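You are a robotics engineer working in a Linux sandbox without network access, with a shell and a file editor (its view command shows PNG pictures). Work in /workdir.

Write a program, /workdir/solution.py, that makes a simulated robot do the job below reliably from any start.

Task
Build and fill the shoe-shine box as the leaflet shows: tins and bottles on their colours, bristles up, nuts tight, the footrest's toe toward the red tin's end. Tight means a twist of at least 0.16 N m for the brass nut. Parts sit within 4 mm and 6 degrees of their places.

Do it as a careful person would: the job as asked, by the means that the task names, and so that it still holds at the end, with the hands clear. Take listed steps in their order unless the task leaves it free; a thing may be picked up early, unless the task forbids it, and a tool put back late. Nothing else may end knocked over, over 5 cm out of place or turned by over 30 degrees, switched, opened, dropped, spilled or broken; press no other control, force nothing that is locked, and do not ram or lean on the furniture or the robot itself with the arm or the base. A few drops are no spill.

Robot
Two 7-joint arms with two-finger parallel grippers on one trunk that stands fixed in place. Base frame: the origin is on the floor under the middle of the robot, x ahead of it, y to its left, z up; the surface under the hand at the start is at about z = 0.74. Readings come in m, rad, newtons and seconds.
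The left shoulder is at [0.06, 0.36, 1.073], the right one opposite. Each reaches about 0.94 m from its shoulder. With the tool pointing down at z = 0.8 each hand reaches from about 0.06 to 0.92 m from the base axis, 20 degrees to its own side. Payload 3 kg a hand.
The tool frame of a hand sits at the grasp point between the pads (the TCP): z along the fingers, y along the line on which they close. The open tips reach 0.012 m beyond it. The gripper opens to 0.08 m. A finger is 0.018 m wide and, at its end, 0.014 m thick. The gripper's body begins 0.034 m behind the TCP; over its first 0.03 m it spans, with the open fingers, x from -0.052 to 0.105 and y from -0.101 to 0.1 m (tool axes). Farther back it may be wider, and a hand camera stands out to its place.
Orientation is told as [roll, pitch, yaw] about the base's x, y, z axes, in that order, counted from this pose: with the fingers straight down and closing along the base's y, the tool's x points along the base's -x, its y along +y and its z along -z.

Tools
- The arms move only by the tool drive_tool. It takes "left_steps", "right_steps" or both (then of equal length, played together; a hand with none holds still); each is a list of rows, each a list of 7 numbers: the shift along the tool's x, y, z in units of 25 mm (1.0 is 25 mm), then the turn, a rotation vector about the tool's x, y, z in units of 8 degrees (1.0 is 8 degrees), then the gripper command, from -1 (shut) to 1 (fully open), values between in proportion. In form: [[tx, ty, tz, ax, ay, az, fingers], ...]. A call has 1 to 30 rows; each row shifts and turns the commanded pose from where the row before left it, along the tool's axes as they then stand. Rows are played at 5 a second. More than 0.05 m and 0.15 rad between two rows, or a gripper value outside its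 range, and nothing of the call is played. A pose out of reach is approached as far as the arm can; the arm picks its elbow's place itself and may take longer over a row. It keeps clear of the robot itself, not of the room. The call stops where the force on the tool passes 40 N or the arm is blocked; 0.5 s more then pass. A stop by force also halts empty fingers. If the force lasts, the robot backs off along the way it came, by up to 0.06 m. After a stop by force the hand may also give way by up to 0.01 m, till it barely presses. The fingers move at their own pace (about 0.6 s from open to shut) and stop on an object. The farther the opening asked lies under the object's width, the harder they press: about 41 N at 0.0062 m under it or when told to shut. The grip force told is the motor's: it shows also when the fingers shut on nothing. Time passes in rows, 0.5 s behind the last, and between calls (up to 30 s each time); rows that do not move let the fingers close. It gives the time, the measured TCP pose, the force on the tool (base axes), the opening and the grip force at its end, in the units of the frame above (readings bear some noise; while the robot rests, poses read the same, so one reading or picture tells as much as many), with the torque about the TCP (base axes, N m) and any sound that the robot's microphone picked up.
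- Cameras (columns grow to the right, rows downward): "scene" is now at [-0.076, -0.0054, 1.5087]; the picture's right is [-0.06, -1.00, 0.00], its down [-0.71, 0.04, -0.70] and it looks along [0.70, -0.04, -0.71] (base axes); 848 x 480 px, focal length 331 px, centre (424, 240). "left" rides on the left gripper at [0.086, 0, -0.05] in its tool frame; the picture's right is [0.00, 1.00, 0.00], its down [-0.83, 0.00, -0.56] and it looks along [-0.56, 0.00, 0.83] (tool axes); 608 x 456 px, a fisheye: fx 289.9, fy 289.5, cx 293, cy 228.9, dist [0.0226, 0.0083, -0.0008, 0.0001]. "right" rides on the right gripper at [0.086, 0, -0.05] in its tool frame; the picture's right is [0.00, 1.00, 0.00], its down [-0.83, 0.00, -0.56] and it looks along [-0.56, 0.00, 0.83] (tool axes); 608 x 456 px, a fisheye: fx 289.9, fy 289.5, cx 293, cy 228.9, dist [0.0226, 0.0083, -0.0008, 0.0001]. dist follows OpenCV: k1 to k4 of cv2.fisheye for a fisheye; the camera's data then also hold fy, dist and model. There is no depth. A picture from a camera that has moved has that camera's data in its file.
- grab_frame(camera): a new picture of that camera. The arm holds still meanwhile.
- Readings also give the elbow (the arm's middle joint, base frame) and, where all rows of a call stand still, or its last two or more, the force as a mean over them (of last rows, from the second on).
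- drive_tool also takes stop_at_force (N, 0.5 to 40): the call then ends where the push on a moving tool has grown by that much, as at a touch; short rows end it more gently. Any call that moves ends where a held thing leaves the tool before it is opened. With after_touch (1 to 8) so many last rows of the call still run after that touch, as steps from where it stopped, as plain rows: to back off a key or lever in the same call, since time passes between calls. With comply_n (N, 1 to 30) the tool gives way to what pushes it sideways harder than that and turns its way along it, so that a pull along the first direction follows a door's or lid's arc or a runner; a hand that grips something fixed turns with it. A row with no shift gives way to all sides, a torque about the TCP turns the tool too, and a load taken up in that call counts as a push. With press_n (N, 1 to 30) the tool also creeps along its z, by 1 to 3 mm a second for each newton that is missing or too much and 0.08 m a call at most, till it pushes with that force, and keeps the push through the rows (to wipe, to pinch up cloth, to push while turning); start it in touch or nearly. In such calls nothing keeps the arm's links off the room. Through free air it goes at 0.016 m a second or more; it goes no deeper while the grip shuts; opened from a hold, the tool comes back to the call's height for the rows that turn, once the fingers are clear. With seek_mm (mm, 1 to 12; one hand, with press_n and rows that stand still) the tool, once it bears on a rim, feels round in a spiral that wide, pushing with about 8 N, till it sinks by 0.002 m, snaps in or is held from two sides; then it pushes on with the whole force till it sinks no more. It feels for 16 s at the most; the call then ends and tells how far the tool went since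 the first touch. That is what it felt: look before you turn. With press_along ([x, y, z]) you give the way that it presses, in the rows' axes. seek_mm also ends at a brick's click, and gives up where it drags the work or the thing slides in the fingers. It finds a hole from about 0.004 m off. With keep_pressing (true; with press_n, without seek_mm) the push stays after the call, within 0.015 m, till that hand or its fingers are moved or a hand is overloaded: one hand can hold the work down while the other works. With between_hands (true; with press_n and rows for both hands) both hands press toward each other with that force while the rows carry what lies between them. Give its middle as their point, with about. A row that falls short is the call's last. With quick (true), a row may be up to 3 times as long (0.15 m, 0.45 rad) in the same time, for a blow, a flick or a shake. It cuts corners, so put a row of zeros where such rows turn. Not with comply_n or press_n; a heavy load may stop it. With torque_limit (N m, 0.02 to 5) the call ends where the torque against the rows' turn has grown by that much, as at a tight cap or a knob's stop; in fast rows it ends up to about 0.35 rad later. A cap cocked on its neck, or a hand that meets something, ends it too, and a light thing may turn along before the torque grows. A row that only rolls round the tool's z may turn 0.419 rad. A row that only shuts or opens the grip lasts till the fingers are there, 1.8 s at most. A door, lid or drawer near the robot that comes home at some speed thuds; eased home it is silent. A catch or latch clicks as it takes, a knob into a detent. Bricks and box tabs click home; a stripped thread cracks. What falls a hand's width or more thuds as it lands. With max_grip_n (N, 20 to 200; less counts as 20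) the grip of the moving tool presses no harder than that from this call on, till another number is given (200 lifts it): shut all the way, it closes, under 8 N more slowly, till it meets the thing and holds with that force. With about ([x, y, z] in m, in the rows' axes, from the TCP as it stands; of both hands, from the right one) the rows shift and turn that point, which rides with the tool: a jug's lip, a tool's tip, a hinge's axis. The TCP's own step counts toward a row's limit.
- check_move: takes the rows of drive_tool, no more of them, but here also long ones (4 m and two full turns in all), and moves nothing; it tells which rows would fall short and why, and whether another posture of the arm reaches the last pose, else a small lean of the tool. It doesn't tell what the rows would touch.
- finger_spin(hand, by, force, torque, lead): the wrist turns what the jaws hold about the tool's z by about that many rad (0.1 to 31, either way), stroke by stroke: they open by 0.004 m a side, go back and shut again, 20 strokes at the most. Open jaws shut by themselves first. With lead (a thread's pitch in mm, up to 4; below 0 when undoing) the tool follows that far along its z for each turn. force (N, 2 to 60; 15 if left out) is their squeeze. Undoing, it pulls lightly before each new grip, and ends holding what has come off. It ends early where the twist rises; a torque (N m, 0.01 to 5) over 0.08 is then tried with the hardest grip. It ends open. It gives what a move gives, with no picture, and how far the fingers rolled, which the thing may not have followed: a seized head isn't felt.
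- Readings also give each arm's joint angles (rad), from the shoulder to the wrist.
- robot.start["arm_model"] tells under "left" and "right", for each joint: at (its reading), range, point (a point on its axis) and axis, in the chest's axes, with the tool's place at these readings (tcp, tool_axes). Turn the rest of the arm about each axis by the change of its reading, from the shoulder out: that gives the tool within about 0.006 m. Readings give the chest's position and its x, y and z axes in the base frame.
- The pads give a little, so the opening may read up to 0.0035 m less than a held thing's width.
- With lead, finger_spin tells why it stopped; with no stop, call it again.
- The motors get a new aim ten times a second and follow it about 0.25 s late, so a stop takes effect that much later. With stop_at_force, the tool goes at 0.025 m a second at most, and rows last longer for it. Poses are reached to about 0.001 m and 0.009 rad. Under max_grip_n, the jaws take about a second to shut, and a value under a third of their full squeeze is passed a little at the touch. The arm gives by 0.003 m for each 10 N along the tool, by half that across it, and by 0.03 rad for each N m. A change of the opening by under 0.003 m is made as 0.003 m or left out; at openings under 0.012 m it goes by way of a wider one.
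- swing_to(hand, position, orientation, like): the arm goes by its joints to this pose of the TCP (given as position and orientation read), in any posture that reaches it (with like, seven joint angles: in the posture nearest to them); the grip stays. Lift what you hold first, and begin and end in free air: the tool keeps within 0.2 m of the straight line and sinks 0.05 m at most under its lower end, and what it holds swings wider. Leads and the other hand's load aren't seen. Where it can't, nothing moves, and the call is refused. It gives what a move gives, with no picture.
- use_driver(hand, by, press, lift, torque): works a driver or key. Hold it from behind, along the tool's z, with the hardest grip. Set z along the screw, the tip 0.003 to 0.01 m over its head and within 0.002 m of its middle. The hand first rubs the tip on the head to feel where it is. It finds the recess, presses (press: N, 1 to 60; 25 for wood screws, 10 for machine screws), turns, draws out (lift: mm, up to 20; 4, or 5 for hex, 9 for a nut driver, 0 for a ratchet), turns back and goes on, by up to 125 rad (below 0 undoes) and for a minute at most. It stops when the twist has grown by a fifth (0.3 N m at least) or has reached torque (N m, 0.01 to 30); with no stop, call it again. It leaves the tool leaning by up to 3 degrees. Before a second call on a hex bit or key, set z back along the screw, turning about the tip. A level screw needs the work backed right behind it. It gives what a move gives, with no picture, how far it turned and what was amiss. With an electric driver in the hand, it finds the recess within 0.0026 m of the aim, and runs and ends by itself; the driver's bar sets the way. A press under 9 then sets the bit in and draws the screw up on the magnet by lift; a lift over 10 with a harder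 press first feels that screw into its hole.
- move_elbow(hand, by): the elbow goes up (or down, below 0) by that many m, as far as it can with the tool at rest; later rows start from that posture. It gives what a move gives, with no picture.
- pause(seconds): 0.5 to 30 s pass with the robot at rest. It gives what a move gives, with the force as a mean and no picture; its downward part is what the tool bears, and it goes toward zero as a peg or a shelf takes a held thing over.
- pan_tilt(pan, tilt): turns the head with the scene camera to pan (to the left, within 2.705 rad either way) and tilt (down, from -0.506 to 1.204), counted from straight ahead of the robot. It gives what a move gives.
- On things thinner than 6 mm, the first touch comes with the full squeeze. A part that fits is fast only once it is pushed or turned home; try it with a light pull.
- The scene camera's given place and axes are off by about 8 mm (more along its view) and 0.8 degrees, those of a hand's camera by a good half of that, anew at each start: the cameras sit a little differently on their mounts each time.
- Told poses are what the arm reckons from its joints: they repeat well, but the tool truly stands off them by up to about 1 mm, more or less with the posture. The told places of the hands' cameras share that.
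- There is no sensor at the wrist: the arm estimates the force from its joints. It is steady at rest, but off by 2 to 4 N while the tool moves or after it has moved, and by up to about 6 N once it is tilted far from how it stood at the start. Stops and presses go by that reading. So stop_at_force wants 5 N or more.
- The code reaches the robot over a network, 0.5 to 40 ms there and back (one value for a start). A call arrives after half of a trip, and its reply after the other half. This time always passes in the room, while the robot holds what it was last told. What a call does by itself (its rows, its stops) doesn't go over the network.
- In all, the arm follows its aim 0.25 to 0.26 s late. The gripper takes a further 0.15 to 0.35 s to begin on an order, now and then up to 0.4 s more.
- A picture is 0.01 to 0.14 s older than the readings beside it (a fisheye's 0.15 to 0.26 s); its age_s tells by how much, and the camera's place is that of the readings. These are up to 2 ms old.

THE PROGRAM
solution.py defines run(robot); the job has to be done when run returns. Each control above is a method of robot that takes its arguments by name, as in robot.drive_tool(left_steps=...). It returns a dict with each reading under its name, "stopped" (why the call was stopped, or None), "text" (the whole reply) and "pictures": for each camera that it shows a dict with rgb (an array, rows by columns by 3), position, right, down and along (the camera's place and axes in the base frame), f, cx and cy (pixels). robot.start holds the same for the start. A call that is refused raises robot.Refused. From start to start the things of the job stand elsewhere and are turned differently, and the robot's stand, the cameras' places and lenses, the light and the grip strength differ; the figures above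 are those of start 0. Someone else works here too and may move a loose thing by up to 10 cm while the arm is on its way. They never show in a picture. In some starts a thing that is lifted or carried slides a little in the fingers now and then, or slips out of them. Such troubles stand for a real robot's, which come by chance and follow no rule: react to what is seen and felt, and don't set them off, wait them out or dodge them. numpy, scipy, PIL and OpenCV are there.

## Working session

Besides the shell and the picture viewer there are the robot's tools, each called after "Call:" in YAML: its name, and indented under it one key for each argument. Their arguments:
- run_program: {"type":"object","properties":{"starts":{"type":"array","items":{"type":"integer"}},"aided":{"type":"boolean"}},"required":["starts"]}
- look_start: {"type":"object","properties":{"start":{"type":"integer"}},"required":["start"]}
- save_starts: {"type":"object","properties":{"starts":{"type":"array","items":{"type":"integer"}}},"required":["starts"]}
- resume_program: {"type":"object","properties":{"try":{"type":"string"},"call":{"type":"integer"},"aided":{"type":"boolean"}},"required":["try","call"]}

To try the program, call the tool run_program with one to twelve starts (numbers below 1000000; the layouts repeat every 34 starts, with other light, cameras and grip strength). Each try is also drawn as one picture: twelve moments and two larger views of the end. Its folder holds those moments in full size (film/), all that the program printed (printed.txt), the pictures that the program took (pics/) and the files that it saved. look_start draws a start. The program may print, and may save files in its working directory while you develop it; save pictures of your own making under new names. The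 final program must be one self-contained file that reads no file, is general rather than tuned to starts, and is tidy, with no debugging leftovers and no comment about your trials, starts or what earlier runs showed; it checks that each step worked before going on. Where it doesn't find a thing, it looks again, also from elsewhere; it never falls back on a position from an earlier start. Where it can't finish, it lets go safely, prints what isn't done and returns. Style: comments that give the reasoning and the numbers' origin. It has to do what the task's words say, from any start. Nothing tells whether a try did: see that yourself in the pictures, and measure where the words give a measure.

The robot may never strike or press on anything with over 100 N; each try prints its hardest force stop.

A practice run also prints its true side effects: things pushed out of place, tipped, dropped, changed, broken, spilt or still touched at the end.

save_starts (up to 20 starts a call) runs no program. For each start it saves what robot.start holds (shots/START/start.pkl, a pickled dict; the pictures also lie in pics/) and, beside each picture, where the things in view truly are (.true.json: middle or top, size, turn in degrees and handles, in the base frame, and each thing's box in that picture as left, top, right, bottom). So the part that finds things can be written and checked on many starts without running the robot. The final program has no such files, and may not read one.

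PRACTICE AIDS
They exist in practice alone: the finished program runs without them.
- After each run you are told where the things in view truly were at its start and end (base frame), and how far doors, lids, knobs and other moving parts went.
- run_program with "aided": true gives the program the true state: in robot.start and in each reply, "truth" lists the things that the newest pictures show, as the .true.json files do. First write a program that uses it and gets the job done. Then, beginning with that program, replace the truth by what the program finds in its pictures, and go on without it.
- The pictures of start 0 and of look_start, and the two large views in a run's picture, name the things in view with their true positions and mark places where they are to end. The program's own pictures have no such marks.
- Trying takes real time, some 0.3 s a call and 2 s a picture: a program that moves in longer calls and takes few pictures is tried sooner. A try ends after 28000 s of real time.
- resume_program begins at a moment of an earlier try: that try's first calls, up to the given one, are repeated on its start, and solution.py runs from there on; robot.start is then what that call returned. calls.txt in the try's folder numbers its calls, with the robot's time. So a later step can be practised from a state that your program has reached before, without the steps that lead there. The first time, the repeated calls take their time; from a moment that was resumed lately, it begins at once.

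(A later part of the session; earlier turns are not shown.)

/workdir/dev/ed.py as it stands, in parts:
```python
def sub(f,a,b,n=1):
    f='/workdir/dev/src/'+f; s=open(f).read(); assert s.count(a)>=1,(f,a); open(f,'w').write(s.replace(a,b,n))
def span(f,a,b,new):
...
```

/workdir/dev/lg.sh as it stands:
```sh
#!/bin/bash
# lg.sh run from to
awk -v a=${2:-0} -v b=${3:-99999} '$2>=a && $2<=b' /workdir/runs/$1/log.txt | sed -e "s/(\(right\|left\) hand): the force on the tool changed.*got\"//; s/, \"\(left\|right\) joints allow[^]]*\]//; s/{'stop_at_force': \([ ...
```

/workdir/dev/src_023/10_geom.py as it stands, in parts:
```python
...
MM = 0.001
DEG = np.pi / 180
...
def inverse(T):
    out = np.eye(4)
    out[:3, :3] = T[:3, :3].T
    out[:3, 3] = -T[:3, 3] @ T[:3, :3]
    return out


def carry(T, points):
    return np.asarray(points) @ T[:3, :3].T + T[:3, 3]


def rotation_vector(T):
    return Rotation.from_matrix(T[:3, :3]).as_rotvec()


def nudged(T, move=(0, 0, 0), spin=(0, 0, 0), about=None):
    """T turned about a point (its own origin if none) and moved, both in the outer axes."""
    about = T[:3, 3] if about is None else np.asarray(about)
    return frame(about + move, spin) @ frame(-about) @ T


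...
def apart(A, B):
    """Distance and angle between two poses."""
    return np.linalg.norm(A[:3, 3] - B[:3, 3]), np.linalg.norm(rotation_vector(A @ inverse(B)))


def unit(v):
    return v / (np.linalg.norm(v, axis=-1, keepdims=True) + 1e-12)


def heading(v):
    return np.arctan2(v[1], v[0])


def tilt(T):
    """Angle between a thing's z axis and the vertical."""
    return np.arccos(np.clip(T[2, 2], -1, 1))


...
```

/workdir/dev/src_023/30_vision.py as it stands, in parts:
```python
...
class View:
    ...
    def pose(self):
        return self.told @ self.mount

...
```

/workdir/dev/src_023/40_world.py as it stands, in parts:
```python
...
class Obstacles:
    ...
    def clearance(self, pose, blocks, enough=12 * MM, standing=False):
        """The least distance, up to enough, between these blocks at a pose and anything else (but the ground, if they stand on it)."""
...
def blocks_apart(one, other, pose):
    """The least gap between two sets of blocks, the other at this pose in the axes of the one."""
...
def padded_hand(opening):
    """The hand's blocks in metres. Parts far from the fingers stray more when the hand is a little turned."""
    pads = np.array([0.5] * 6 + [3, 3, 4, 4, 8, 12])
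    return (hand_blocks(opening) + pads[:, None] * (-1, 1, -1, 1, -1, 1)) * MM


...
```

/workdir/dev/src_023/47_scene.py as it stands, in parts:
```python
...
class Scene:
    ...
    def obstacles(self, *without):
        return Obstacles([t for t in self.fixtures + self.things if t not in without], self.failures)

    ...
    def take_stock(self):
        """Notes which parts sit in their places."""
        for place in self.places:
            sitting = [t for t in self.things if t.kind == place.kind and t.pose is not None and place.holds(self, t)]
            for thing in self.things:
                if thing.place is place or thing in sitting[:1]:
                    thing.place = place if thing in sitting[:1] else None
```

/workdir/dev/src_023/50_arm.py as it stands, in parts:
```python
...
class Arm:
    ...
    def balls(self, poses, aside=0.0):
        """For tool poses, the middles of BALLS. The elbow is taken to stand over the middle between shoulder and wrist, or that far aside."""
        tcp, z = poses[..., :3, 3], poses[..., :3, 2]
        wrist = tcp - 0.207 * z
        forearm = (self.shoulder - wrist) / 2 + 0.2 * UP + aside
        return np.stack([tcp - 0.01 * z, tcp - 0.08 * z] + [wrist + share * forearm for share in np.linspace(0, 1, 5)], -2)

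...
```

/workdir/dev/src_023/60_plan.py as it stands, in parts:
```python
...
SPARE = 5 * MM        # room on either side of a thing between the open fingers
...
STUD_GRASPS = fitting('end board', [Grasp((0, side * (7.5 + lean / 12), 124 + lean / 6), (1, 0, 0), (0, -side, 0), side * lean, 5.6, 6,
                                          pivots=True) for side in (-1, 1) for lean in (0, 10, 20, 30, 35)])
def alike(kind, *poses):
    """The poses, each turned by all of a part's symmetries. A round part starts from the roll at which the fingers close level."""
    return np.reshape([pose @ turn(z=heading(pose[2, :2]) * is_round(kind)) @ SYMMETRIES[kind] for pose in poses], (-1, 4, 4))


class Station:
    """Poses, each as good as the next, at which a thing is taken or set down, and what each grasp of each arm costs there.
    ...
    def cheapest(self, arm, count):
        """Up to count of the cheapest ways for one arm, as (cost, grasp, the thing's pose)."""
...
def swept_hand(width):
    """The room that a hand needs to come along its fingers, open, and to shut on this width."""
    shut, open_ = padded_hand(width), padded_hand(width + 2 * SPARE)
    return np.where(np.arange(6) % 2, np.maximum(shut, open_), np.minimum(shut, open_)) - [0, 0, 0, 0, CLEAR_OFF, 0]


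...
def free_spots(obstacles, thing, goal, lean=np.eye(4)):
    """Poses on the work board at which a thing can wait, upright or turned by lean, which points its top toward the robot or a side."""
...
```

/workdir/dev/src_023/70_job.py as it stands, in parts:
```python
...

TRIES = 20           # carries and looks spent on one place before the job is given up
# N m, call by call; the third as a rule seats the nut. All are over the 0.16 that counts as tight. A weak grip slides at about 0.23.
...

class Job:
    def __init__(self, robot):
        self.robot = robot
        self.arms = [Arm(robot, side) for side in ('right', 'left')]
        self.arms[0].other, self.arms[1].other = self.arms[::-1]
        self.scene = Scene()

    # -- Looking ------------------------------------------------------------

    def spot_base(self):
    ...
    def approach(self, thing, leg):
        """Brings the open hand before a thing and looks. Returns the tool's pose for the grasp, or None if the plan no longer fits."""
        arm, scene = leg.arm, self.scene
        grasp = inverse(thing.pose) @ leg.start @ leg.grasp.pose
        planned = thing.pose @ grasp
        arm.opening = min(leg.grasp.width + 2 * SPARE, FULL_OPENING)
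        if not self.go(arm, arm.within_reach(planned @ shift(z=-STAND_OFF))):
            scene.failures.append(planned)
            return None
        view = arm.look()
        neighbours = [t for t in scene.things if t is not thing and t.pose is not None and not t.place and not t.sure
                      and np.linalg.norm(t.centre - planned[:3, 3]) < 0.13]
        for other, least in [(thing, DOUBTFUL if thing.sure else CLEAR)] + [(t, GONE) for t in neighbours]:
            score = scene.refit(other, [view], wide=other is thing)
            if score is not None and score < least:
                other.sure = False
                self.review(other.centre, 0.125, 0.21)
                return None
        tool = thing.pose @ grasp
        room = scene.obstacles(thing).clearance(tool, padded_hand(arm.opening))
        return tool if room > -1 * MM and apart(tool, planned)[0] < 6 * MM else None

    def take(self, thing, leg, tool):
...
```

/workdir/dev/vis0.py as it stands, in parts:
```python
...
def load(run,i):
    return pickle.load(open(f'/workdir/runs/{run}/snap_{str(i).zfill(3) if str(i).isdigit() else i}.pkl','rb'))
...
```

Call:
run_program:
  starts: [5,13,14,19]
  aided: true

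```text
start 5: the program ran to its end; ended at 2608 s after 1048 calls; force stops 0; side effects: none; picture: runs/025_start5/film.png
truly, at the start (base frame, m): side board middle [0.54, 0.26, 0.773], turned -90.0 degrees; end board middle [0.66, 0.215, 0.821], turned -90.0 degrees; side board middle [0.59, 0.26, 0.773], turned -90.0 degrees; end board middle [0.745, 0.315, 0.821], turned -90.0 degrees; pale divider middle [0.49, 0.26, 0.768], turned -90.0 degrees; small black polish tin middle [0.673, -0.254, 0.763], turned 115.0 degrees; small brown polish tin middle [0.565, -0.343, 0.763], turned -90.0 degrees; small red polish tin middle [0.559, -0.475, 0.763], turned -8.0 degrees; white lotion bottle middle [0.575, -0.253, 0.791], turned 157.0 degrees; blue lotion bottle middle [0.747, -0.322, 0.791], turned -146.0 degrees; round dauber middle [0.782, -0.242, 0.781], turned -20.0 degrees; buffing brush middle [0.755, -0.456, 0.768], turned -155.0 degrees; bridge board middle [0.495, -0.04, 0.769], turned -90.0 degrees; cast footrest middle [0.655, -0.381, 0.778], turned -90.0 degrees; brass nut middle [0.501, -0.318, 0.76], turned -153.0 degrees; brass nut middle [0.492, -0.419, 0.76], turned -93.0 degrees
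truly, at the end (base frame, m): side board middle [0.579, -0.04, 0.788], turned -90.0 degrees; end board middle [0.654, -0.167, 0.836], turned 180.0 degrees; side board middle [0.731, -0.04, 0.788], turned 90.0 degrees; end board middle [0.655, 0.088, 0.836], turned 0.0 degrees; pale divider middle [0.655, -0.04, 0.783], turned -90.0 degrees; small black polish tin middle [0.619, 0.034, 0.778], turned 172.0 degrees; small brown polish tin middle [0.619, -0.039, 0.778], turned -61.0 degrees; small red polish tin middle [0.618, -0.112, 0.778], turned 34.0 degrees; white lotion bottle middle [0.696, 0.048, 0.806], turned 176.0 degrees; blue lotion bottle middle [0.697, 0.003, 0.806], turned -28.0 degrees; round dauber middle [0.696, -0.04, 0.796], turned 152.0 degrees; buffing brush middle [0.692, -0.107, 0.783], turned -90.0 degrees; bridge board middle [0.654, -0.04, 0.884], turned -90.0 degrees; cast footrest middle [0.655, -0.042, 0.902], turned -91.0 degrees; brass nut middle [0.654, -0.167, 0.899], turned 115.0 degrees; brass nut middle [0.655, 0.088, 0.899], turned -9.0 degrees
Trying again: dropped for practice.
Trying again: dropped for practice.
Trying again: dropped for practice.
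Trying again: the fingers shut to 35.4 mm on the side board.
Trying again: dropped for practice.
Trying again: dropped for practice.
The box is built and filled.

start 13: the program ran to its end; ended at 1238 s after 534 calls; force stops 0; side effects: none; picture: runs/025_start13/film.png
truly, at the start (base frame, m): side board middle [0.54, 0.31, 0.773], turned -90.0 degrees; end board middle [0.66, 0.265, 0.821], turned -90.0 degrees; side board middle [0.59, 0.31, 0.773], turned -90.0 degrees; end board middle [0.745, 0.365, 0.821], turned -90.0 degrees; pale divider middle [0.49, 0.31, 0.768], turned -90.0 degrees; small black polish tin middle [0.479, -0.206, 0.763], turned 37.0 degrees; small brown polish tin middle [0.588, -0.276, 0.763], turned -96.0 degrees; small red polish tin middle [0.565, -0.381, 0.763], turned -90.0 degrees; white lotion bottle middle [0.774, -0.177, 0.791], turned -170.0 degrees; blue lotion bottle middle [0.74, -0.255, 0.791], turned -90.0 degrees; round dauber middle [0.674, -0.183, 0.781], turned -81.0 degrees; buffing brush middle [0.751, -0.405, 0.768], turned -177.0 degrees; bridge board middle [0.495, 0.01, 0.769], turned -90.0 degrees; cast footrest middle [0.655, -0.332, 0.778], turned -90.0 degrees; brass nut middle [0.559, -0.211, 0.76], turned -44.0 degrees; brass nut middle [0.49, -0.39, 0.763], turned -90.0 degrees
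truly, at the end (base frame, m): side board middle [0.731, 0.009, 0.788], turned -90.0 degrees; end board middle [0.522, 0.277, 0.766], turned 72.0 degrees; side board middle [0.579, 0.011, 0.788], turned -90.0 degrees; end board middle [0.655, -0.118, 0.836], turned -180.0 degrees; pale divider middle [0.655, 0.01, 0.783], turned -90.0 degrees; small black polish tin middle [0.62, 0.083, 0.778], turned 74.0 degrees; small brown polish tin middle [0.619, 0.01, 0.778], turned -39.0 degrees; small red polish tin middle [0.62, -0.062, 0.778], turned -50.0 degrees; white lotion bottle middle [0.697, 0.098, 0.806], turned -154.0 degrees; blue lotion bottle middle [0.697, 0.052, 0.806], turned -71.0 degrees; round dauber middle [0.697, 0.009, 0.796], turned -14.0 degrees; buffing brush middle [0.693, -0.056, 0.783], turned -90.0 degrees; bridge board middle [0.495, 0.01, 0.769], turned -90.0 degrees; cast footrest middle [0.655, -0.332, 0.778], turned -90.0 degrees; brass nut middle [0.559, -0.211, 0.76], turned -44.0 degrees; brass nut middle [0.49, -0.39, 0.763], turned -90.0 degrees
Trying again: dropped for practice.
Trying again: dropped for practice.
Trying again: dropped for practice.
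Trying again: dropped for practice.
Trying again: the left arm was stopped: stopped in row 6 (left hand): the held thing left the tool; the commanded pose is now the measured one.
Not done: end board, bridge, nut, nut, footrest.

start 14: the program ran to its end; ended at 989 s after 457 calls; force stops 0; side effects: none; picture: runs/025_start14/film.png
truly, at the start (base frame, m): side board middle [0.54, 0.21, 0.773], turned -90.0 degrees; end board middle [0.66, 0.165, 0.821], turned -90.0 degrees; side board middle [0.59, 0.21, 0.773], turned -90.0 degrees; end board middle [0.745, 0.265, 0.821], turned -90.0 degrees; pale divider middle [0.49, 0.21, 0.768], turned -90.0 degrees; small black polish tin middle [0.493, -0.301, 0.763], turned 117.0 degrees; small brown polish tin middle [0.565, -0.393, 0.763], turned -90.0 degrees; small red polish tin middle [0.565, -0.481, 0.763], turned -90.0 degrees; white lotion bottle middle [0.755, -0.281, 0.791], turned -52.0 degrees; blue lotion bottle middle [0.74, -0.373, 0.791], turned -21.0 degrees; round dauber middle [0.646, -0.27, 0.781], turned 160.0 degrees; buffing brush middle [0.74, -0.465, 0.768], turned -90.0 degrees; bridge board middle [0.495, -0.09, 0.769], turned -90.0 degrees; cast footrest middle [0.655, -0.431, 0.778], turned -90.0 degrees; brass nut middle [0.495, -0.453, 0.76], turned -176.0 degrees; brass nut middle [0.495, -0.51, 0.76], turned 96.0 degrees
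truly, at the end (base frame, m): side board middle [0.731, -0.09, 0.788], turned -90.0 degrees; end board middle [0.654, -0.218, 0.836], turned -180.0 degrees; side board middle [0.58, -0.089, 0.788], turned -90.0 degrees; end board middle [0.687, 0.145, 0.767], turned -11.0 degrees; pale divider middle [0.656, -0.09, 0.783], turned -90.0 degrees; small black polish tin middle [0.619, -0.017, 0.778], turned -167.0 degrees; small brown polish tin middle [0.618, -0.089, 0.778], turned -67.0 degrees; small red polish tin middle [0.618, -0.162, 0.778], turned -54.0 degrees; white lotion bottle middle [0.697, -0.001, 0.806], turned -27.0 degrees; blue lotion bottle middle [0.697, -0.047, 0.806], turned -6.0 degrees; round dauber middle [0.697, -0.09, 0.796], turned 176.0 degrees; buffing brush middle [0.693, -0.155, 0.783], turned -90.0 degrees; bridge board middle [0.495, -0.09, 0.769], turned -90.0 degrees; cast footrest middle [0.655, -0.431, 0.778], turned -90.0 degrees; brass nut middle [0.495, -0.453, 0.76], turned -176.0 degrees; brass nut middle [0.495, -0.51, 0.76], turned 96.0 degrees
Trying again: dropped for practice.
Not done: end board, bridge, nut, nut, footrest.

start 19: the program ran to its end; ended at 829 s after 341 calls; force stops 0; side effects: none; picture: runs/025_start19/film.png
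truly, at the start (base frame, m): side board middle [0.59, 0.31, 0.773], turned -90.0 degrees; end board middle [0.71, 0.265, 0.821], turned -90.0 degrees; side board middle [0.64, 0.31, 0.773], turned -90.0 degrees; end board middle [0.795, 0.365, 0.821], turned -90.0 degrees; pale divider middle [0.54, 0.31, 0.768], turned -90.0 degrees; small black polish tin middle [0.615, -0.205, 0.763], turned -90.0 degrees; small brown polish tin middle [0.612, -0.404, 0.763], turned -152.0 degrees; small red polish tin middle [0.541, -0.245, 0.763], turned -161.0 degrees; white lotion bottle middle [0.752, -0.175, 0.791], turned 164.0 degrees; blue lotion bottle middle [0.79, -0.255, 0.791], turned -90.0 degrees; round dauber middle [0.677, -0.181, 0.781], turned 56.0 degrees; buffing brush middle [0.79, -0.365, 0.768], turned -90.0 degrees; bridge board middle [0.545, 0.01, 0.769], turned -90.0 degrees; cast footrest middle [0.705, -0.332, 0.778], turned -90.0 degrees; brass nut middle [0.54, -0.335, 0.763], turned -90.0 degrees; brass nut middle [0.641, -0.331, 0.76], turned 66.0 degrees
truly, at the end (base frame, m): side board middle [0.59, 0.31, 0.773], turned -90.0 degrees; end board middle [0.71, 0.265, 0.821], turned -90.0 degrees; side board middle [0.64, 0.31, 0.773], turned -90.0 degrees; end board middle [0.795, 0.365, 0.821], turned -90.0 degrees; pale divider middle [0.711, 0.01, 0.786], turned -89.0 degrees; small black polish tin middle [0.668, 0.083, 0.778], turned -81.0 degrees; small brown polish tin middle [0.668, 0.011, 0.778], turned -118.0 degrees; small red polish tin middle [0.668, -0.064, 0.778], turned -149.0 degrees; white lotion bottle middle [0.746, 0.098, 0.806], turned 142.0 degrees; blue lotion bottle middle [0.747, 0.052, 0.806], turned -128.0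 degrees; round dauber middle [0.746, 0.009, 0.796], turned 62.0 degrees; buffing brush middle [0.742, -0.056, 0.783], turned -90.0 degrees; bridge board middle [0.545, 0.01, 0.769], turned -90.0 degrees; cast footrest middle [0.705, -0.331, 0.778], turned -90.0 degrees; brass nut middle [0.54, -0.335, 0.763], turned -90.0 degrees; brass nut middle [0.641, -0.331, 0.76], turned 66.0 degrees
Trying again: dropped for practice.
Trying again: dropped for practice.
Trying again: dropped for practice.
Not done: divider, side board, side board, end board, end board, bridge, nut, nut, footrest.
```

```bash
cd /workdir/dev; python3 - <<'EOF'
import sys; sys.path.insert(0,'/workdir/dev')
from ed import *
sub('70_job.py','''class Job:
    def __init__''','''def with_room(seen, planned, room):
    """The tool's pose for a grasp as last seen or, failing room there, a little nearer to the planned one. None if neither has room.

    The pads take up 2.5 mm and 4 degrees, which is also how well one picture shows a part that lies askew.
    """
    move, spin = planned[:3, 3] - seen[:3, 3], rotation_vector(planned @ inverse(seen))
    eased = nudged(seen, *(unit(change) * min(np.linalg.norm(change), most) for change, most in ((move, 2.5 * MM), (spin, 4 * DEG))))
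    return next((tool for tool in (seen, eased) if room(tool) > -1 * MM), None)


class Job:
    def __init__''')
sub('70_job.py','''        tool = thing.pose @ grasp
        room = scene.obstacles(thing).clearance(tool, padded_hand(arm.opening))
        return tool if room > -1 * MM and apart(tool, planned)[0] < 6 * MM else None
''','''        if apart(thing.pose @ grasp, planned)[0] > 6 * MM:
            return None
        return with_room(thing.pose @ grasp, planned, lambda tool: scene.obstacles(thing).clearance(tool, padded_hand(arm.opening)))
''')
sub('70_job.py','''            tool = thing.pose @ grasp
            if blocks_apart(padded_hand(giver.gap), swept_hand(leg.then.grasp.width), inverse(giver.pose) @ tool) < 0:
                raise''','''            hands = padded_hand(giver.gap), swept_hand(leg.then.grasp.width)
            tool = with_room(thing.pose @ grasp, giver.pose @ inverse(leg.grasp.pose) @ grasp,
                             lambda tool: blocks_apart(*hands, inverse(giver.pose) @ tool))
            if tool is None:
                raise''')
sub('70_job.py','TRIES = 20 ','TRIES = 30 ')
EOF
for s in 5 13 14 19; do echo == $s; W=150 ./lg.sh 025_start$s 130 9000 | grep -A400 DROP | grep "DROP\|via\|found\|TROUBLE\|hand_over\|put_back\|END\|review" | cut -c1-150 | awk '{k=$3 $4 $5; if ($3=="review" && p=="review") {n++; if (n>1) next} else n=0; p=$3; print}' | head -42; done
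```

```text
== 5
 194 384.0 DROP blue bottle 0.37 [75. -188.1 105.3] t0.1 y55.9
 196 386.8 TROUBLE carry dropped for practice
 199 392.3 review [75. -188. 0.] 0.1450 0.2700
 209 411.0 found blue bottle [74.6 -186.6 -14. ] t0.1 y0.5 0.77 err[-1.4 -1.5 -0.6] T0 Y-138.0
 322 605.1 DROP side board 0.48 [-29.2 165.8 136.3] t0.2 y89.8
 324 607.7 TROUBLE carry dropped for practice
 327 613.2 review [-29.2 165.8 0. ] 0.1450 0.2700
 336 630.6 found side board [-171.4 28.4 14.4] t81.6 y89.8 0.57 err[-139.7 -152.7 -6.6] T32 Y-84.0
 347 689.0 DROP side board 0.79 [6.6 75.1 172.2] t6.1 y-52.8
 349 691.6 TROUBLE carry dropped for practice
 352 697.1 review [8.7 74.3 0. ] 0.1450 0.2700
 361 714.7 found dauber [33.9 -12.1 11.3] t91.1 y112.7 0.49 err[-2.1 -3.3 -2.3] T99 Y125.0
 361 714.7 found side board [-47.7 37.3 24.2] t67.6 y95.9 0.63 err[-0.4 -0.7 -0.7] T68 Y96.0
 361 714.7 review [-28.4 39.3 32.3] 0.0700 0.1900
 371 763.8 found blue bottle - 
 371 763.8 review [41. 41.8 0. ] 0.1450 0.2700
 380 789.1 found blue bottle - 
 380 789.1 found dauber [34.9 -7.4 16.5] t97.6 y107.9 0.58 err[-0.6 -0.7 -0.2] T99 Y125.0
 380 789.1 review [130. 0. -14.] 0.1450 0.2700
 391 835.6 found blue bottle [41.1 46.1 23.6] t100.1 y87.1 0.48 err[-1.2 -0.9 -0.1] T101 Y-85.0
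 391 835.6 review [78.8 44.1 16.9] 0.0700 0.1900
 400 883.4 found blue bottle [41.7 45. 24.1] t100.5 y86.6 0.44 err[-0.6 -1.8 0.1] T101 Y-85.0
 400 883.4 carry blue bottle right c2.7 g[-4. 0. 69.] l-100 via [-106.6 260. -0.1] t90.0 y116.6
 429 963.6 review [-143.7 257.1 0. ] 0.0700 0.1900
 439 1015.4 found blue bottle [-104.4 256.8 -0.2] t89.5 y-90.3 0.48 err[3.2 0.1 0.1] T90 Y90.0
 469 1096.5 carry dauber right c4.0 g[0.3 10.6 44.1] l171 via [-35.2 -232.5 10.2] t98.6 y-170.2
 484 1162.2 review [-40.2 -205.2 -0. ] 0.1450 0.2700
 494 1179.1 found dauber [-59. -232. -2.2] t93.6 y161.2 0.36 err[-0.9 -1.4 0. ] T94 Y173.0
 494 1179.1 review [-49.9 -205.4 -4. ] 0.0700 0.1900
 504 1218.5 found dauber [-59.2 -232. -2.4] t92.5 y160.8 0.39 err[-0.9 -1.4 0.4] T94 Y173.0
 504 1218.5 carry dauber right c1.9 g[-8.5 0. 42. ] l-90 via [-80.1 -337.7 -2.1] t94.0 y-80.0
 533 1276.7 review [-85.5 -310.6 -3.8] 0.0700 0.1900
 545 1303.3 found dauber [-81.8 -339.2 -2.2] t93.8 y-170.4 0.38 err[-2.5 -1.5 -0. ] T94 Y-158.0
 574 1355.4 carry side board left c4.1 g[0. 10.3 21. ] l-180 via [-87.2 31.9 137. ] t66.4 y25.2
 582 1379.9 hand_over side board left c4.1 g[0. 10.3 21. ] l-180 via [-87.2 31.9 137. ] t66.4 y25.2
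 623 1450.8 review [-150. 28.2 17.9] 0.0700 0.1900
 634 1480.1 carry side board right c3.0 g[15. 10.3 21. ] l90 via [-126.9 -18.6 149.1] t67.3 y160.3
 641 1497.2 TROUBLE carry the fingers shut to 35.4 mm on the side board
 644 1502.7 review [-155.7 28.1 0. ] 0.1450 0.2700
 654 1519.4 found side board [-2.5 183.5 25.2] t110.8 y-82.6 0.72 err[1.2 -0.4 -0.2] T68 Y-83.0
 654 1519.4 review [-21.8 179.6 17.8] 0.0700 0.1900
 663 1567.9 carry side board right c4.8 g[63.8 9.4 8.4] l154 via [-155.7 260. 35.1] t112.9 y-94.8
== 13
 62 142.7 DROP red tin 1.00 [-37.6 -72.1 36.9] t0.3 y79.8
 64 145.9 TROUBLE carry dropped for practice
 67 151.5 review [-37.6 -72.2 0. ] 0.1450 0.2700
 77 169.2 found red tin [-36.4 -71.4 0.9] t0.1 y90.1 0.40 err[-1.4 0.6 0. ] T0 Y-50.0
 111 251.4 DROP black tin 1.00 [-36.6 71.8 37.1] t0.3 y-65.9
 113 254.2 TROUBLE carry dropped for practice
 116 260.0 review [-36.5 71.7 0. ] 0.1450 0.2700
 126 278.3 found black tin [-35.1 72.1 0.4] t0.1 y89.9 0.65 err[-0.1 -0.9 -0.4] T0 Y74.0
 126 278.3 review [95.7 -416.3 1.1] 0.0700 0.1900
 145 333.2 DROP brush 0.19 [88.6 -377.7 106.6] t1.0 y13.2
 147 336.0 TROUBLE carry dropped for practice
 150 341.8 review [88.8 -377.5 0. ] 0.1450 0.2700
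 159 359.3 found brush [89.2 -376.1 -13.9] t0.1 y-167.3 0.58 err[-0.8 -1.2 0.3] T0 Y-167.0
 162 395.5 review [89.1 -376.6 2.3] 0.1250 0.2100
 386 802.7 DROP end board 0.40 [9.6 133.3 120.2] t0.4 y-120.0
 388 805.3 TROUBLE carry dropped for practice
 391 811.0 review [9.2 133.4 0. ] 0.1450 0.2700
 401 829.9 found end board [-36.7 205.6 1.5] t89.1 y173.0 0.76 err[-0.4 0.1 -0.4] T89 Y173.0
 435 900.3 review [-28.4 274.1 2.6] 0.0700 0.1900
 450 947.8 carry end board left c8.1 g[0. 10. 129.] l-0 via [-70. 335. -14.] t0.0 y0.0
 459 982.1 TROUBLE set_down the left arm was stopped: stopped in row 6 (left hand): the held thing left the tool
 460 983.6 TROUBLE carry the left arm was stopped: stopped in row 6 (left hand): the held thing left the tool
 463 989.4 review [-90. 329.8 0. ] 0.1450 0.2700
 473 1009.7 found end board [-68. 245.3 -0.1] t90.2 y-108.3 0.78 err[-0.6 -0.1 -0.4] T90 Y72.0
 473 1009.7 review [-133.6 266.9 -0.4] 0.1250 0.2100
 483 1054.7 review [-133.4 267. -0. ] 0.1250 0.2100
 534 1237.5 END [('red tin', 3), ('black tin', 2), ('brush', 5), ('end board', 3), ('end board', 21)] ['end board', 'bridge', 'nut', 'nut', 'footrest'
== 14
 379 708.3 DROP end board 0.79 [9.2 166.3 92.2] t0.3 y-14.4
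 381 711.0 TROUBLE carry dropped for practice
 384 716.8 review [9.4 166.6 0. ] 0.1450 0.2700
 393 735.8 found end board [19.3 168.4 14. ] t100.5 y168.9 0.80 err[0.1 0.1 0.4] T100 Y-11.0
 393 735.8 review [32.1 235.1 1.4] 0.1250 0.2100
 402 782.4 review [32.4 235.6 1. ] 0.1250 0.2100
 457 988.8 END [('end board', 23)] ['end board', 'bridge', 'nut', 'nut', 'footrest']
== 19
 61 140.8 DROP red tin 1.00 [-36.6 -73.8 36.5] t0.2 y74.0
 63 143.7 TROUBLE carry dropped for practice
 66 149.2 review [-36.6 -73.8 0. ] 0.1450 0.2700
 75 165.8 found red tin [-36.3 -72.9 0. ] t0.0 y89.9 0.46 err[0.7 1.1 -0.8] T0 Y-149.0
 136 283.4 review [84.9 -375.2 2.2] 0.1250 0.2100
 211 417.6 DROP blue bottle 1.00 [41.4 43.4 38.1] t0.5 y31.1
 213 420.5 TROUBLE carry dropped for practice
 216 426.3 review [41.2 43.2 0. ] 0.1450 0.2700
 225 446.6 found blue bottle [41.5 41.8 0.1] t0.2 y90.5 0.68 err[-0.6 -0.2 -1.6] T0 Y-128.0
 263 523.2 DROP divider 0.98 [0.8 0.1 75.3] t0.1 y-89.8
 265 525.8 TROUBLE carry dropped for practice
 268 531.4 review [0.8 0.1 0. ] 0.1450 0.2700
 277 548.4 found divider [21.3 -0.4 17.1] t79.3 y-89.0 1.07 err[0.1 -0.7 0. ] T77 Y-89.0
 277 548.4 review [6.1 -0.7 20. ] 0.1250 0.2100
 286 595.4 review [6.3 0.2 20.5] 0.1250 0.2100
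 341 829.2 END [('red tin', 3), ('brush', 2), ('blue bottle', 2), ('divider', 23)] ['divider', 'side board', 'side board', 'end board', 'end board', '
```

```bash
cd /workdir/dev; W=190 ./lg.sh 024_start1 1095 1270 | grep -v "refit \(black\|brown\|blue\|white\|nut\|dauber\|footrest\)\| base " | cut -c1-190 | head -60; sed -n 475,482p /workdir/runs/024_start1/calls.txt | cut -c1-300; ls /workdir/runs/024_start1 | grep -v "^v_"; cat t51.py; cat t50.py
```

```text
 473 1095.4 look 96 left gap 79.9 q7 -109 model -99 bend 30 q56 [33. 37.] elb [-117. -26. 87.] miss 1.4 0.3
 473 1095.4 refit end board 0.71 d[-3. 0.2 -0.1] a0.1 err[-2.1 -0.3 -0. ] T90 Y-90.0
 473 1095.4 carry end board left c8.7 g[0. 10.4 129.8] l-0 via [-115. 350. -14.] t0.0 y0.0
 476 1110.7 look 97 left gap 15.8 q7 -7 model 7 bend 83 q56 [28. 90.] elb [-75. -71. -32.] miss 1.2 0.3
 476 1110.7 refit end board 0.73 d[2.9 0.3 1.2] a1.1 err[0.8 -0. 1.1] T90 Y-90.0
 480 1122.6 set_down left [-115. 350. -14.] t0.0 y0.0 None
 481 1123.7 * drive_tool {} {'stopped': 'stopped in row 4 (left hand): the held thing left the tool'} [1.5, -1.9, 2.3] 0.0
 481 1123.7 TROUBLE set_down the left arm was stopped: stopped in row 4 (left hand): the held thing left the tool
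 482 1125.2 TROUBLE carry the left arm was stopped: stopped in row 4 (left hand): the held thing left the tool
 482 1125.2 free left
 485 1131.0 hunt end board 0.2700
 485 1131.0 review [-99.6 306.1 0. ] 0.1450 0.2700
 488 1136.9 look 98 left gap 79.9 q7 -42 model -38 bend 60 q56 [-3. 61.] elb [-150. 12. 44.] miss 0.3 0.1
 491 1142.3 look 99 left gap 79.9 q7 -125 model -122 bend 71 q56 [-8. 79.] elb [-117. 10. 12.] miss 0.3 0.3
 495 1150.7 look 100 left gap 79.9 q7 42 model 31 bend 28 q56 [-32. 33.] elb [-157. 95. 78.] miss 1.0 0.2
 495 1150.7 found end board [-74.5 285.4 3. ] t90.1 y86.8 0.71 err[1.4 -0.4 -0.2] T90 Y-93.0
 495 1150.7 search took 9 leaflet [187.1 72.4 -20.6] t0.2 y-1.3
 495 1150.7 review [-5.6 281.6 2.8] 0.0700 0.1900
 498 1172.0 look 101 left gap 79.9 q7 -45 model -37 bend 60 q56 [3. 61.] elb [-105. -16. 3.] miss 1.1 0.2
 501 1177.4 look 102 left gap 79.9 q7 -123 model -122 bend 70 q56 [-13. 78.] elb [-84. 19. -13.] miss 0.3 0.4
 505 1185.7 look 103 left gap 79.9 q7 14 model 28 bend 25 q56 [6. 26.] elb [-114. -33. 51.] miss 0.5 0.1
 505 1185.7 refit end board 0.74 d[-0.3 0.7 -0.3] a0.5 err[1.1 0.3 -0.4] T90 Y-93.0
 505 1185.7 carry end board left c8.7 g[0. 10. 129.] l-0 via [-85. 335. -14.] t0.0 y0.0
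 508 1198.7 look 104 left gap 15.8 q7 6 model 12 bend 80 q56 [15. 101.] elb [-73. -6. -133.] miss 0.5 0.3
 508 1198.7 refit end board 0.74 d[-0.9 -0.2 1. ] a0.7 err[0.2 0.1 0.6] T90 Y-93.0
 513 1211.8 set_down left [-85. 335. -14.] t0.0 y0.0 None
 514 1218.1 side 0.0s [-182.4 229.2 236.1] t150.0 y-153.7
 515 1219.4 elbow right
 519 1229.2 look 105 left gap 4.7 q7 -143 model -136 bend 26 q56 [65. 75.] elb [-86. -43. 99.] miss 0.6 0.1
 521 1230.4 look 106 right gap 79.9 q7 18 model 17 bend 16 q56 [5. 16.] elb [-68. -97. 18.] miss 1.2 0.3
 521 1230.4 hold end board 2 0.58 [1.7 2.9 2.7] [13.3 -16.1 10. ] before err[0.7 19.9 -3.5] after err[0.4 2.5 -1.3] T14 Y164.0
 521 1230.4 lower left [-85. 335. -14.] t0.0 y0.0 0.0160 False
 528 1249.5 look 107 left gap 4.7 q7 -134 model -125 bend 11 q56 [72. 47.] elb [-90. -41. 107.] miss 0.6 0.2
 530 1250.7 look 108 right gap 79.9 q7 18 model 17 bend 16 q56 [5. 16.] elb [-68. -97. 18.] miss 1.2 0.3
 530 1250.7 hold end board 2 0.63 [-4.1 -0.2 3.1] [-1.2 2.8 -0.2] before err[0. 1.6 -0.6] after err[1.3 -0. -0.4] T3 Y-180.0
 531 1262.8 * drive_tool F7 row 6 } [-1.8, -1.3, 3.3] 0.0047
 531 1262.8 -> -0.0008
 536 1267.1 look 109 left gap 12.6 q7 -132 model -123 bend 18 q56 [65. 51.] elb [-114. -50. 104.] miss 0.8 0.0
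 538 1268.4 look 110 right gap 79.9 q7 18 model 17 bend 16 q56 [5. 16.] elb [-68. -97. 18.] miss 1.1 0.3
 538 1268.4 refit end board 0.74 d[0.2 3.3 0. ] a3.3 err[1.6 -0. 0.3] T0 Y-180.0
 538 1268.4 carry end board left c0.2 g[30. 0. 96.] l-0 place
475 1110.7 s pause
476 1110.7 s grab_frame
477 1112.4 s drive_tool
478 1114.7 s drive_tool
479 1116.0 s drive_tool
480 1122.6 s drive_tool
481 1123.7 s drive_tool
482 1125.2 s pause
calls.txt
film
film.png
log.txt
pics
printed.txt
solution.py
from t42 import *
for T in (shift(-.1,.3,-.006)@turn(z=90*DEG)@turn(x=90*DEG),shift(-.1,.33,-.008)@turn(z=10*DEG)@turn(x=90*DEG),shift(-.1638,.3027,-.008)@turn(z=90*DEG)@turn(x=90*DEG),shift(-.02,.3,-.006)@turn(z=-90*DEG)@turn(x=90*DEG)):
    A,sc,B=world(5)
    for place in sc.places:
        th=[w for w in sc.things if w.kind==place.kind and not w.place][0]
        if place.kind=='end board': break
        th.pose,th.place=place.goal(sc),place
    th.pose=T; ob=sc.obstacles(th); print('stud at',(carry(T,(0,0,.13))*1000).round())
    st=Station(A,ob,alike('end board',T),STUD_GRASPS); print(np.round(st.costs,1))
    for a in A: print(a.side,[(round(float(c),1),(g.pose[:3,2]).round(2).tolist()) for c,g,_ in st.cheapest(a,10)])
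    F=free_spots(ob,th,T); en=Station(A,ob,alike('end board',*F),STUD_GRASPS); print(len(F))
    for a in A: print('  end',a.side,[(round(float(c),1),(g.pose[:3,2]).round(2).tolist()) for c,g,_ in en.cheapest(a,10)])
from t42 import *
import random
def settle_flat(th):
    h=heading(th.pose[:2,2 if is_round(th.kind) else 0]); c=th.centre*(1,1,0)+(0,0,BOARD_Z)
    th.pose=frame(c)@stances_of(th.shape,turn(y=90*DEG) if is_round(th.kind) else turn(x=90*DEG),[h])[0]
def sim(A,sc,place,out):
    for n in range(5):
        t1=time.time(); pl,th,L=choose_leg(A,sc,[place])
        if not L: out.append('NONE!!! %.0fs'%(time.time()-t1)); return False
        out.append('%.0fs %s '%(time.time()-t1,th.kind)+desc(L,th)+' ROUGH'*L.grasp.rough+' STUD'*L.grasp.pivots)
        for l in (L,L.then):
            if l is None: break
            th.pose,th.place=l.goal,l.place
            if l is L.then: out.append('THEN '+desc(l,th))
        if L.grasp.rough: settle_flat(th)
        if place.filler(sc): return True
CASES=[('side board',shift(-.1095,.0677,-.0117)@turn(z=-90*DEG)@turn(x=52*DEG)),
('side board',shift(-.11,.29,-.011)@turn(z=90*DEG)@turn(x=90*DEG)),
('side board',shift(-.1,.29,-.012)@turn(z=90*DEG)@turn(x=52*DEG)),
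('side board',shift(-.06,.1,.035)@turn(z=70*DEG)@turn(y=10*DEG)@turn(x=90*DEG)),
('divider',shift(-.14,.29,-.012)@turn(z=90*DEG)@turn(x=45*DEG)),
('divider',shift(-.11,.25,.031)@turn(z=60*DEG)@turn(x=90*DEG)),
('divider',shift(-.06,.05,.026)@turn(z=80*DEG)@turn(x=90*DEG)),
('end board',shift(-.1,.3,-.006)@turn(z=90*DEG)@turn(x=90*DEG)),
('end board',shift(-.02,.3,-.006)@turn(z=-90*DEG)@turn(x=90*DEG)),
('end board',shift(-.1,.33,-.008)@turn(z=10*DEG)@turn(x=90*DEG)),
('end board',shift(-.0,.23,-.012)@turn(z=0*DEG)@turn(x=55*DEG)),
('bridge',shift(-.12,0,-.008)@turn(z=90*DEG)@turn(x=-40*DEG)),
('bridge',shift(-.12,0,.004)@turn(z=90*DEG)@turn(x=90*DEG)),
('bridge',shift(-.15,0,.018)@turn(z=90*DEG)@turn(x=180*DEG)),
('footrest',shift(-.1,-.25,.018)@turn(z=70*DEG)@turn(x=175*DEG)),
('footrest',shift(-.1,-.25,.012)@turn(z=20*DEG)@turn(x=90*DEG)),
('brush',shift(-.1,-.25,.0)@turn(z=20*DEG)@turn(x=95*DEG)),
('brush',shift(-.1,-.25,.0185)@turn(z=20*DEG)@turn(x=180*DEG)),
('blue bottle',shift(0,-.02,.03)@turn(z=170*DEG)@turn(x=80*DEG)),
('white bottle',shift(0.005,.04,.02)@turn(z=175*DEG)@turn(x=90*DEG)),
('nut',shift(-.1,-.25,.002)@turn(x=180*DEG)),
('red tin',shift(-.1,-.25,.0083)@turn(x=180*DEG)),
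]
i=int(sys.argv[1])
for kind,T in [CASES[int(k)] for k in sys.argv[2:]]:
    A,sc,B=world(i)
    for place in sc.places:
        th=[w for w in sc.things if w.kind==place.kind and not w.place][0]
        if place.kind==kind: break
        th.pose,th.place=place.goal(sc),place
    th.pose=rested(th.shape,T); th.dropped=True; out=[]; [sim(A,sc,p,out) for p in sc.places if p.kind==kind]; print(i,kind,(th.shape.centre*0+T[:3,3]*1000).round(),'t%.0f'%(tilt(T)/DEG),' | '.join(out),flush=True)
```

```bash
cd /workdir/dev; cat t42.py | head -40; cat > st.py <<'EOF'
# load a logged state: A, sc = state(run, n)
from lib import *
class Fake:
    Refused=RuntimeError
    def __init__(s,start): s.start=start
def state(run,n=None):
    fs=sorted(glob.glob('/workdir/runs/%s/v_*.pkl'%run)); d=pickle.load(open(fs[-1] if n is None else '/workdir/runs/%s/v_%03d.pkl'%(run,n),'rb'))
    start=pickle.load(open('/workdir/shots/0/start.pkl','rb'))
    A=[Arm(Fake(dict(start)),s) for s in('right','left')]; A[0].other,A[1].other=A[::-1]
    for a in A:
        a.box=d['box']; P=a.box@a.park; a.reading={**a.reading,a.side+'_position':P[:3,3].tolist(),a.side+'_orientation':[0,0,0]}; a.told_aim=a.told
        a.reading[a.side+'_elbow']=carry(a.box,a.balls(a.pose)[-1]).tolist()
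    sc=Scene(); sc.base.pose=d['base']; sc.leaflet.pose=d['leaflet']
    for t,(k,p,pl) in zip(sc.things,d['things']): t.pose=p
    sc.take_stock(); sc.take_stock()
    return A,sc,d
def ps(T): return '-' if T is None else '%s t%.1f y%.1f'%((T[:3,3]*1000).round(),tilt(T)/DEG,heading(T[:2,0])/DEG)
EOF
cat > t52.py <<'EOF'
from st import *
for run in ('025_start13','025_start14'):
    A,sc,d=state(run)
    th=[t for t in sc.things if t.kind=='end board' and not t.place][0]; T=th.pose
    ob=sc.obstacles(th); print(run,ps(T),'stud at',(carry(T,(0,0,.13))*1000).round())
    st=Station(A,ob,alike('end board',T),STUD_GRASPS); print(np.round(st.costs,1))
    for a in A: print(a.side,[(round(float(c),1),(g.pose[:3,2]).round(2).tolist()) for c,g,_ in st.cheapest(a,10)])
    for g in STUD_GRASPS:
        print([round(ob.clearance(P@g.pose,padded_hand(g.width+2*SPARE))*1000,1) for P in alike('end board',T)],end=' ')
    F=free_spots(ob,th,T); en=Station(A,ob,alike('end board',*F),STUD_GRASPS); print(len(F))
    for a in A: print('  end',a.side,[(round(float(c),1),(g.pose[:3,2]).round(2).tolist()) for c,g,_ in en.cheapest(a,10)])
EOF
export OMP_NUM_THREADS=1 OPENBLAS_NUM_THREADS=1; python3 t52.py; python3 -c "import mujoco" 
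```

```text
from t21 import *
STANCES={'nut':[(90,0),(90,0),(90,0),(90,0),(90,0)]}
def desc(L,th):
    g=L.grasp.pose
    return f"{L.arm.side[0]} c{L.cost:.1f} g{(g[:3,3]*1000).round().astype(int).tolist()} z{g[:3,2].round(1).tolist()} "+('place' if L.place else f'via{(L.goal[:3,3]*1000).round()} t{tilt(L.goal)/DEG:.0f}')
def simulate(A,sc,place,out):
    for n in range(4):
        t1=time.time(); pl,th,L=choose_leg(A,sc,[place])
        if not L: out.append('NONE!!! %.0fs'%(time.time()-t1)); return False
        out.append('%.0fs '%(time.time()-t1)+desc(L,th))
        for l in (L,L.then):
            if l is None: break
            a,g=l.arm,l.grasp.pose; a.told_aim=a.box@shift(z=.03)@l.start@g; a.load,a.hold,a.opening=th,inverse(g),0
            a.reading={**a.reading,a.side+'_joint angles':[0]*6+[a.sign*a.posture(a.aim)[1]]}
            try: route(a,sc.obstacles(th),shift(z=0 if l.then else (place.mouth if l.place else RACK_MOUTH)+HOVER)@l.goal@g)
            except Trouble: out.append('NOROUTE')
            a.load=None
            th.pose,th.place=l.goal,l.place
            if l is L.then: out.append('THEN '+desc(l,th))
        if place.filler(sc): return True
if __name__=='__main__':
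  for i in map(int,sys.argv[1:]):
    A,sc,B=world(i); rng=np.random.default_rng(i)
    for place in sc.places:
        th=[w for w in sc.things if w.kind==place.kind and not w.place][0]
        twin=[w for w in sc.things if w.kind==place.kind and not w.place and w is not th]
        key='tin' if 'tin' in place.kind else place.kind
        if key in STANCES and place.kind not in('brown tin','black tin') and not twin:
            c=th.centre
            for lean,_ in STANCES[key]:
                for k in range(200):
                    p=c*(1,1,0)+np.r_[rng.normal(size=2)*(.03+k*.0005),0]; p[2]=ground(p)
                    T=frame(p)@stances_of(th.shape,turn(x=lean*DEG),[rng.uniform(0,6.3)])[0]
                    if sc.misfit(th.shape,T,th)<1*MM and sc.obstacles(th).clearance(T,bounding_block(th.shape),standing=True)>2*MM: break
                th.pose,th.place=T,None; out=[]; simulate(A,sc,place,out)
                print(i,place.kind,lean,(p*1000).round(),' | '.join(out),flush=True)
        th.pose,th.place=place.goal(sc),place
025_start13 [-68. 246.   0.] t90.4 y-108.2 stud at [-191.  286.   -0.]
[[inf inf inf inf inf inf inf inf inf inf]
 [0.6 3.  inf inf inf inf inf inf inf inf]]
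right []
left [(6.6, [0.0, 1.0, 0.0]), (9.0, [0.0, 0.98, -0.17])]
[np.float64(-270.8), np.float64(6.0)] [np.float64(-278.6), np.float64(5.4)] [np.float64(-265.9), np.float64(5.2)] [np.float64(-256.9), np.float64(5.4)] [np.float64(-249.3), np.float64(1.0)] [np.float64(6.0), np.float64(-270.8)] [np.float64(5.4), np.float64(-278.6)] [np.float64(5.2), np.float64(-265.9)] [np.float64(5.4), np.float64(-256.9)] [np.float64(5.7), np.float64(-249.3)] 11
  end right [(8.8, [0.0, -0.82, -0.57]), (9.6, [0.0, 0.82, -0.57]), (9.9, [0.0, -0.87, -0.5]), (10.6, [0.0, 0.87, -0.5])]
  end left [(7.2, [0.0, 0.82, -0.57]), (7.3, [0.0, -0.82, -0.57]), (7.4, [0.0, 0.87, -0.5]), (7.6, [0.0, -0.87, -0.5])]
025_start14 [ 19. 169.  13.] t100.2 y168.8 stud at [ 44. 294. -10.]
[[inf inf inf inf inf inf inf inf inf inf]
 [0.  0.2 0.4 0.7 0.9 0.7 0.6 0.6 0.8 1. ]]
right []
left []
[np.float64(-282.2), np.float64(-1.9)] [np.float64(-276.8), np.float64(-3.4)] [np.float64(-284.3), np.float64(-9.1)] [np.float64(-283.8), np.float64(-28.1)] [np.float64(-280.3), np.float64(-37.3)] [np.float64(-1.9), np.float64(-282.2)] [np.float64(-2.4), np.float64(-276.8)] [np.float64(-2.4), np.float64(-284.3)] [np.float64(-2.5), np.float64(-283.8)] [np.float64(-17.9), np.float64(-280.3)] 10
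  end right [(7.2, [0.0, -0.82, -0.57]), (7.5, [0.0, 0.82, -0.57]), (7.5, [0.0, -0.87, -0.5]), (7.7, [0.0, 0.87, -0.5])]
  end left [(7.2, [0.0, 0.82, -0.57]), (7.4, [0.0, -0.82, -0.57]), (7.4, [0.0, 0.87, -0.5]), (7.6, [0.0, -0.87, -0.5])]
```

View /workdir/runs/025_start14/film.png

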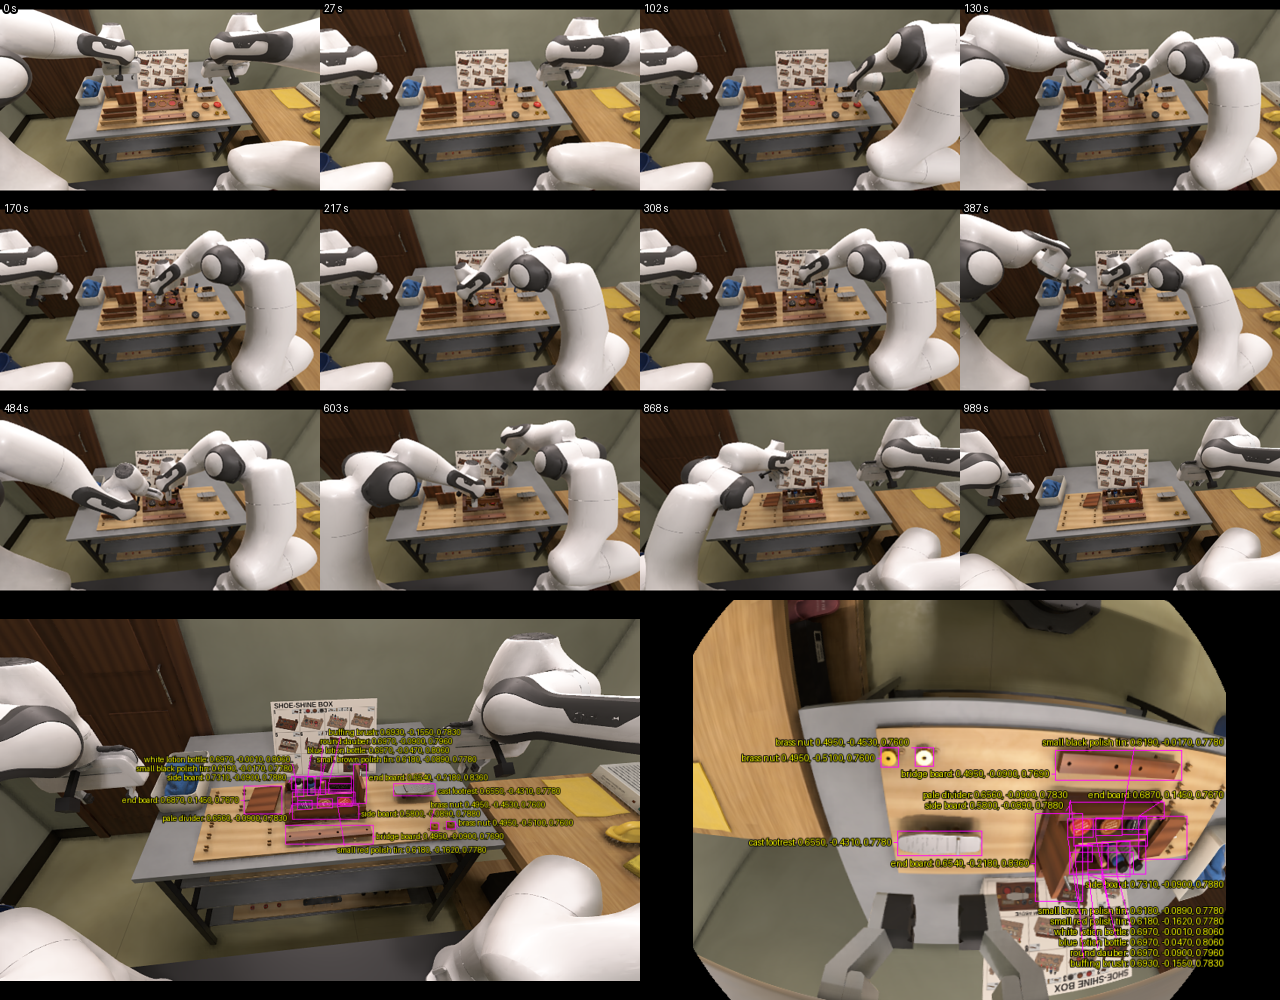

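```bash
python3 -m pip list 2>/dev/null | head -60; which gcc g++ cc
```

```text
which: no gcc in (/usr/local/sbin:/usr/local/bin:/usr/sbin:/usr/bin:/sbin:/bin)
which: no g++ in (/usr/local/sbin:/usr/local/bin:/usr/sbin:/usr/bin:/sbin:/bin)
which: no cc in (/usr/local/sbin:/usr/local/bin:/usr/sbin:/usr/bin:/sbin:/bin)
```

```bash
cd /tmp; python3 -c "
import importlib.metadata as m
print(sorted((d.metadata['Name'],d.version) for d in m.distributions()))
import mujoco; print(mujoco.__version__)" 2>&1 | tail -3
```

```text
[('PyOpenGL', '3.1.10'), ('absl-py', '2.2.2'), ('etils', '1.12.0'), ('fsspec', '2024.12.0'), ('glfw', '2.10.0'), ('importlib_resources', '6.4.4'), ('mujoco', '3.10.0'), ('numpy', '2.3.5'), ('opencv-python-headless', '4.12.0.88'), ('pillow', '12.3.0'), ('scipy', '1.16.1'), ('typing_extensions', '4.15.0'), ('zipp', '3.21.0')]
3.10.0
```

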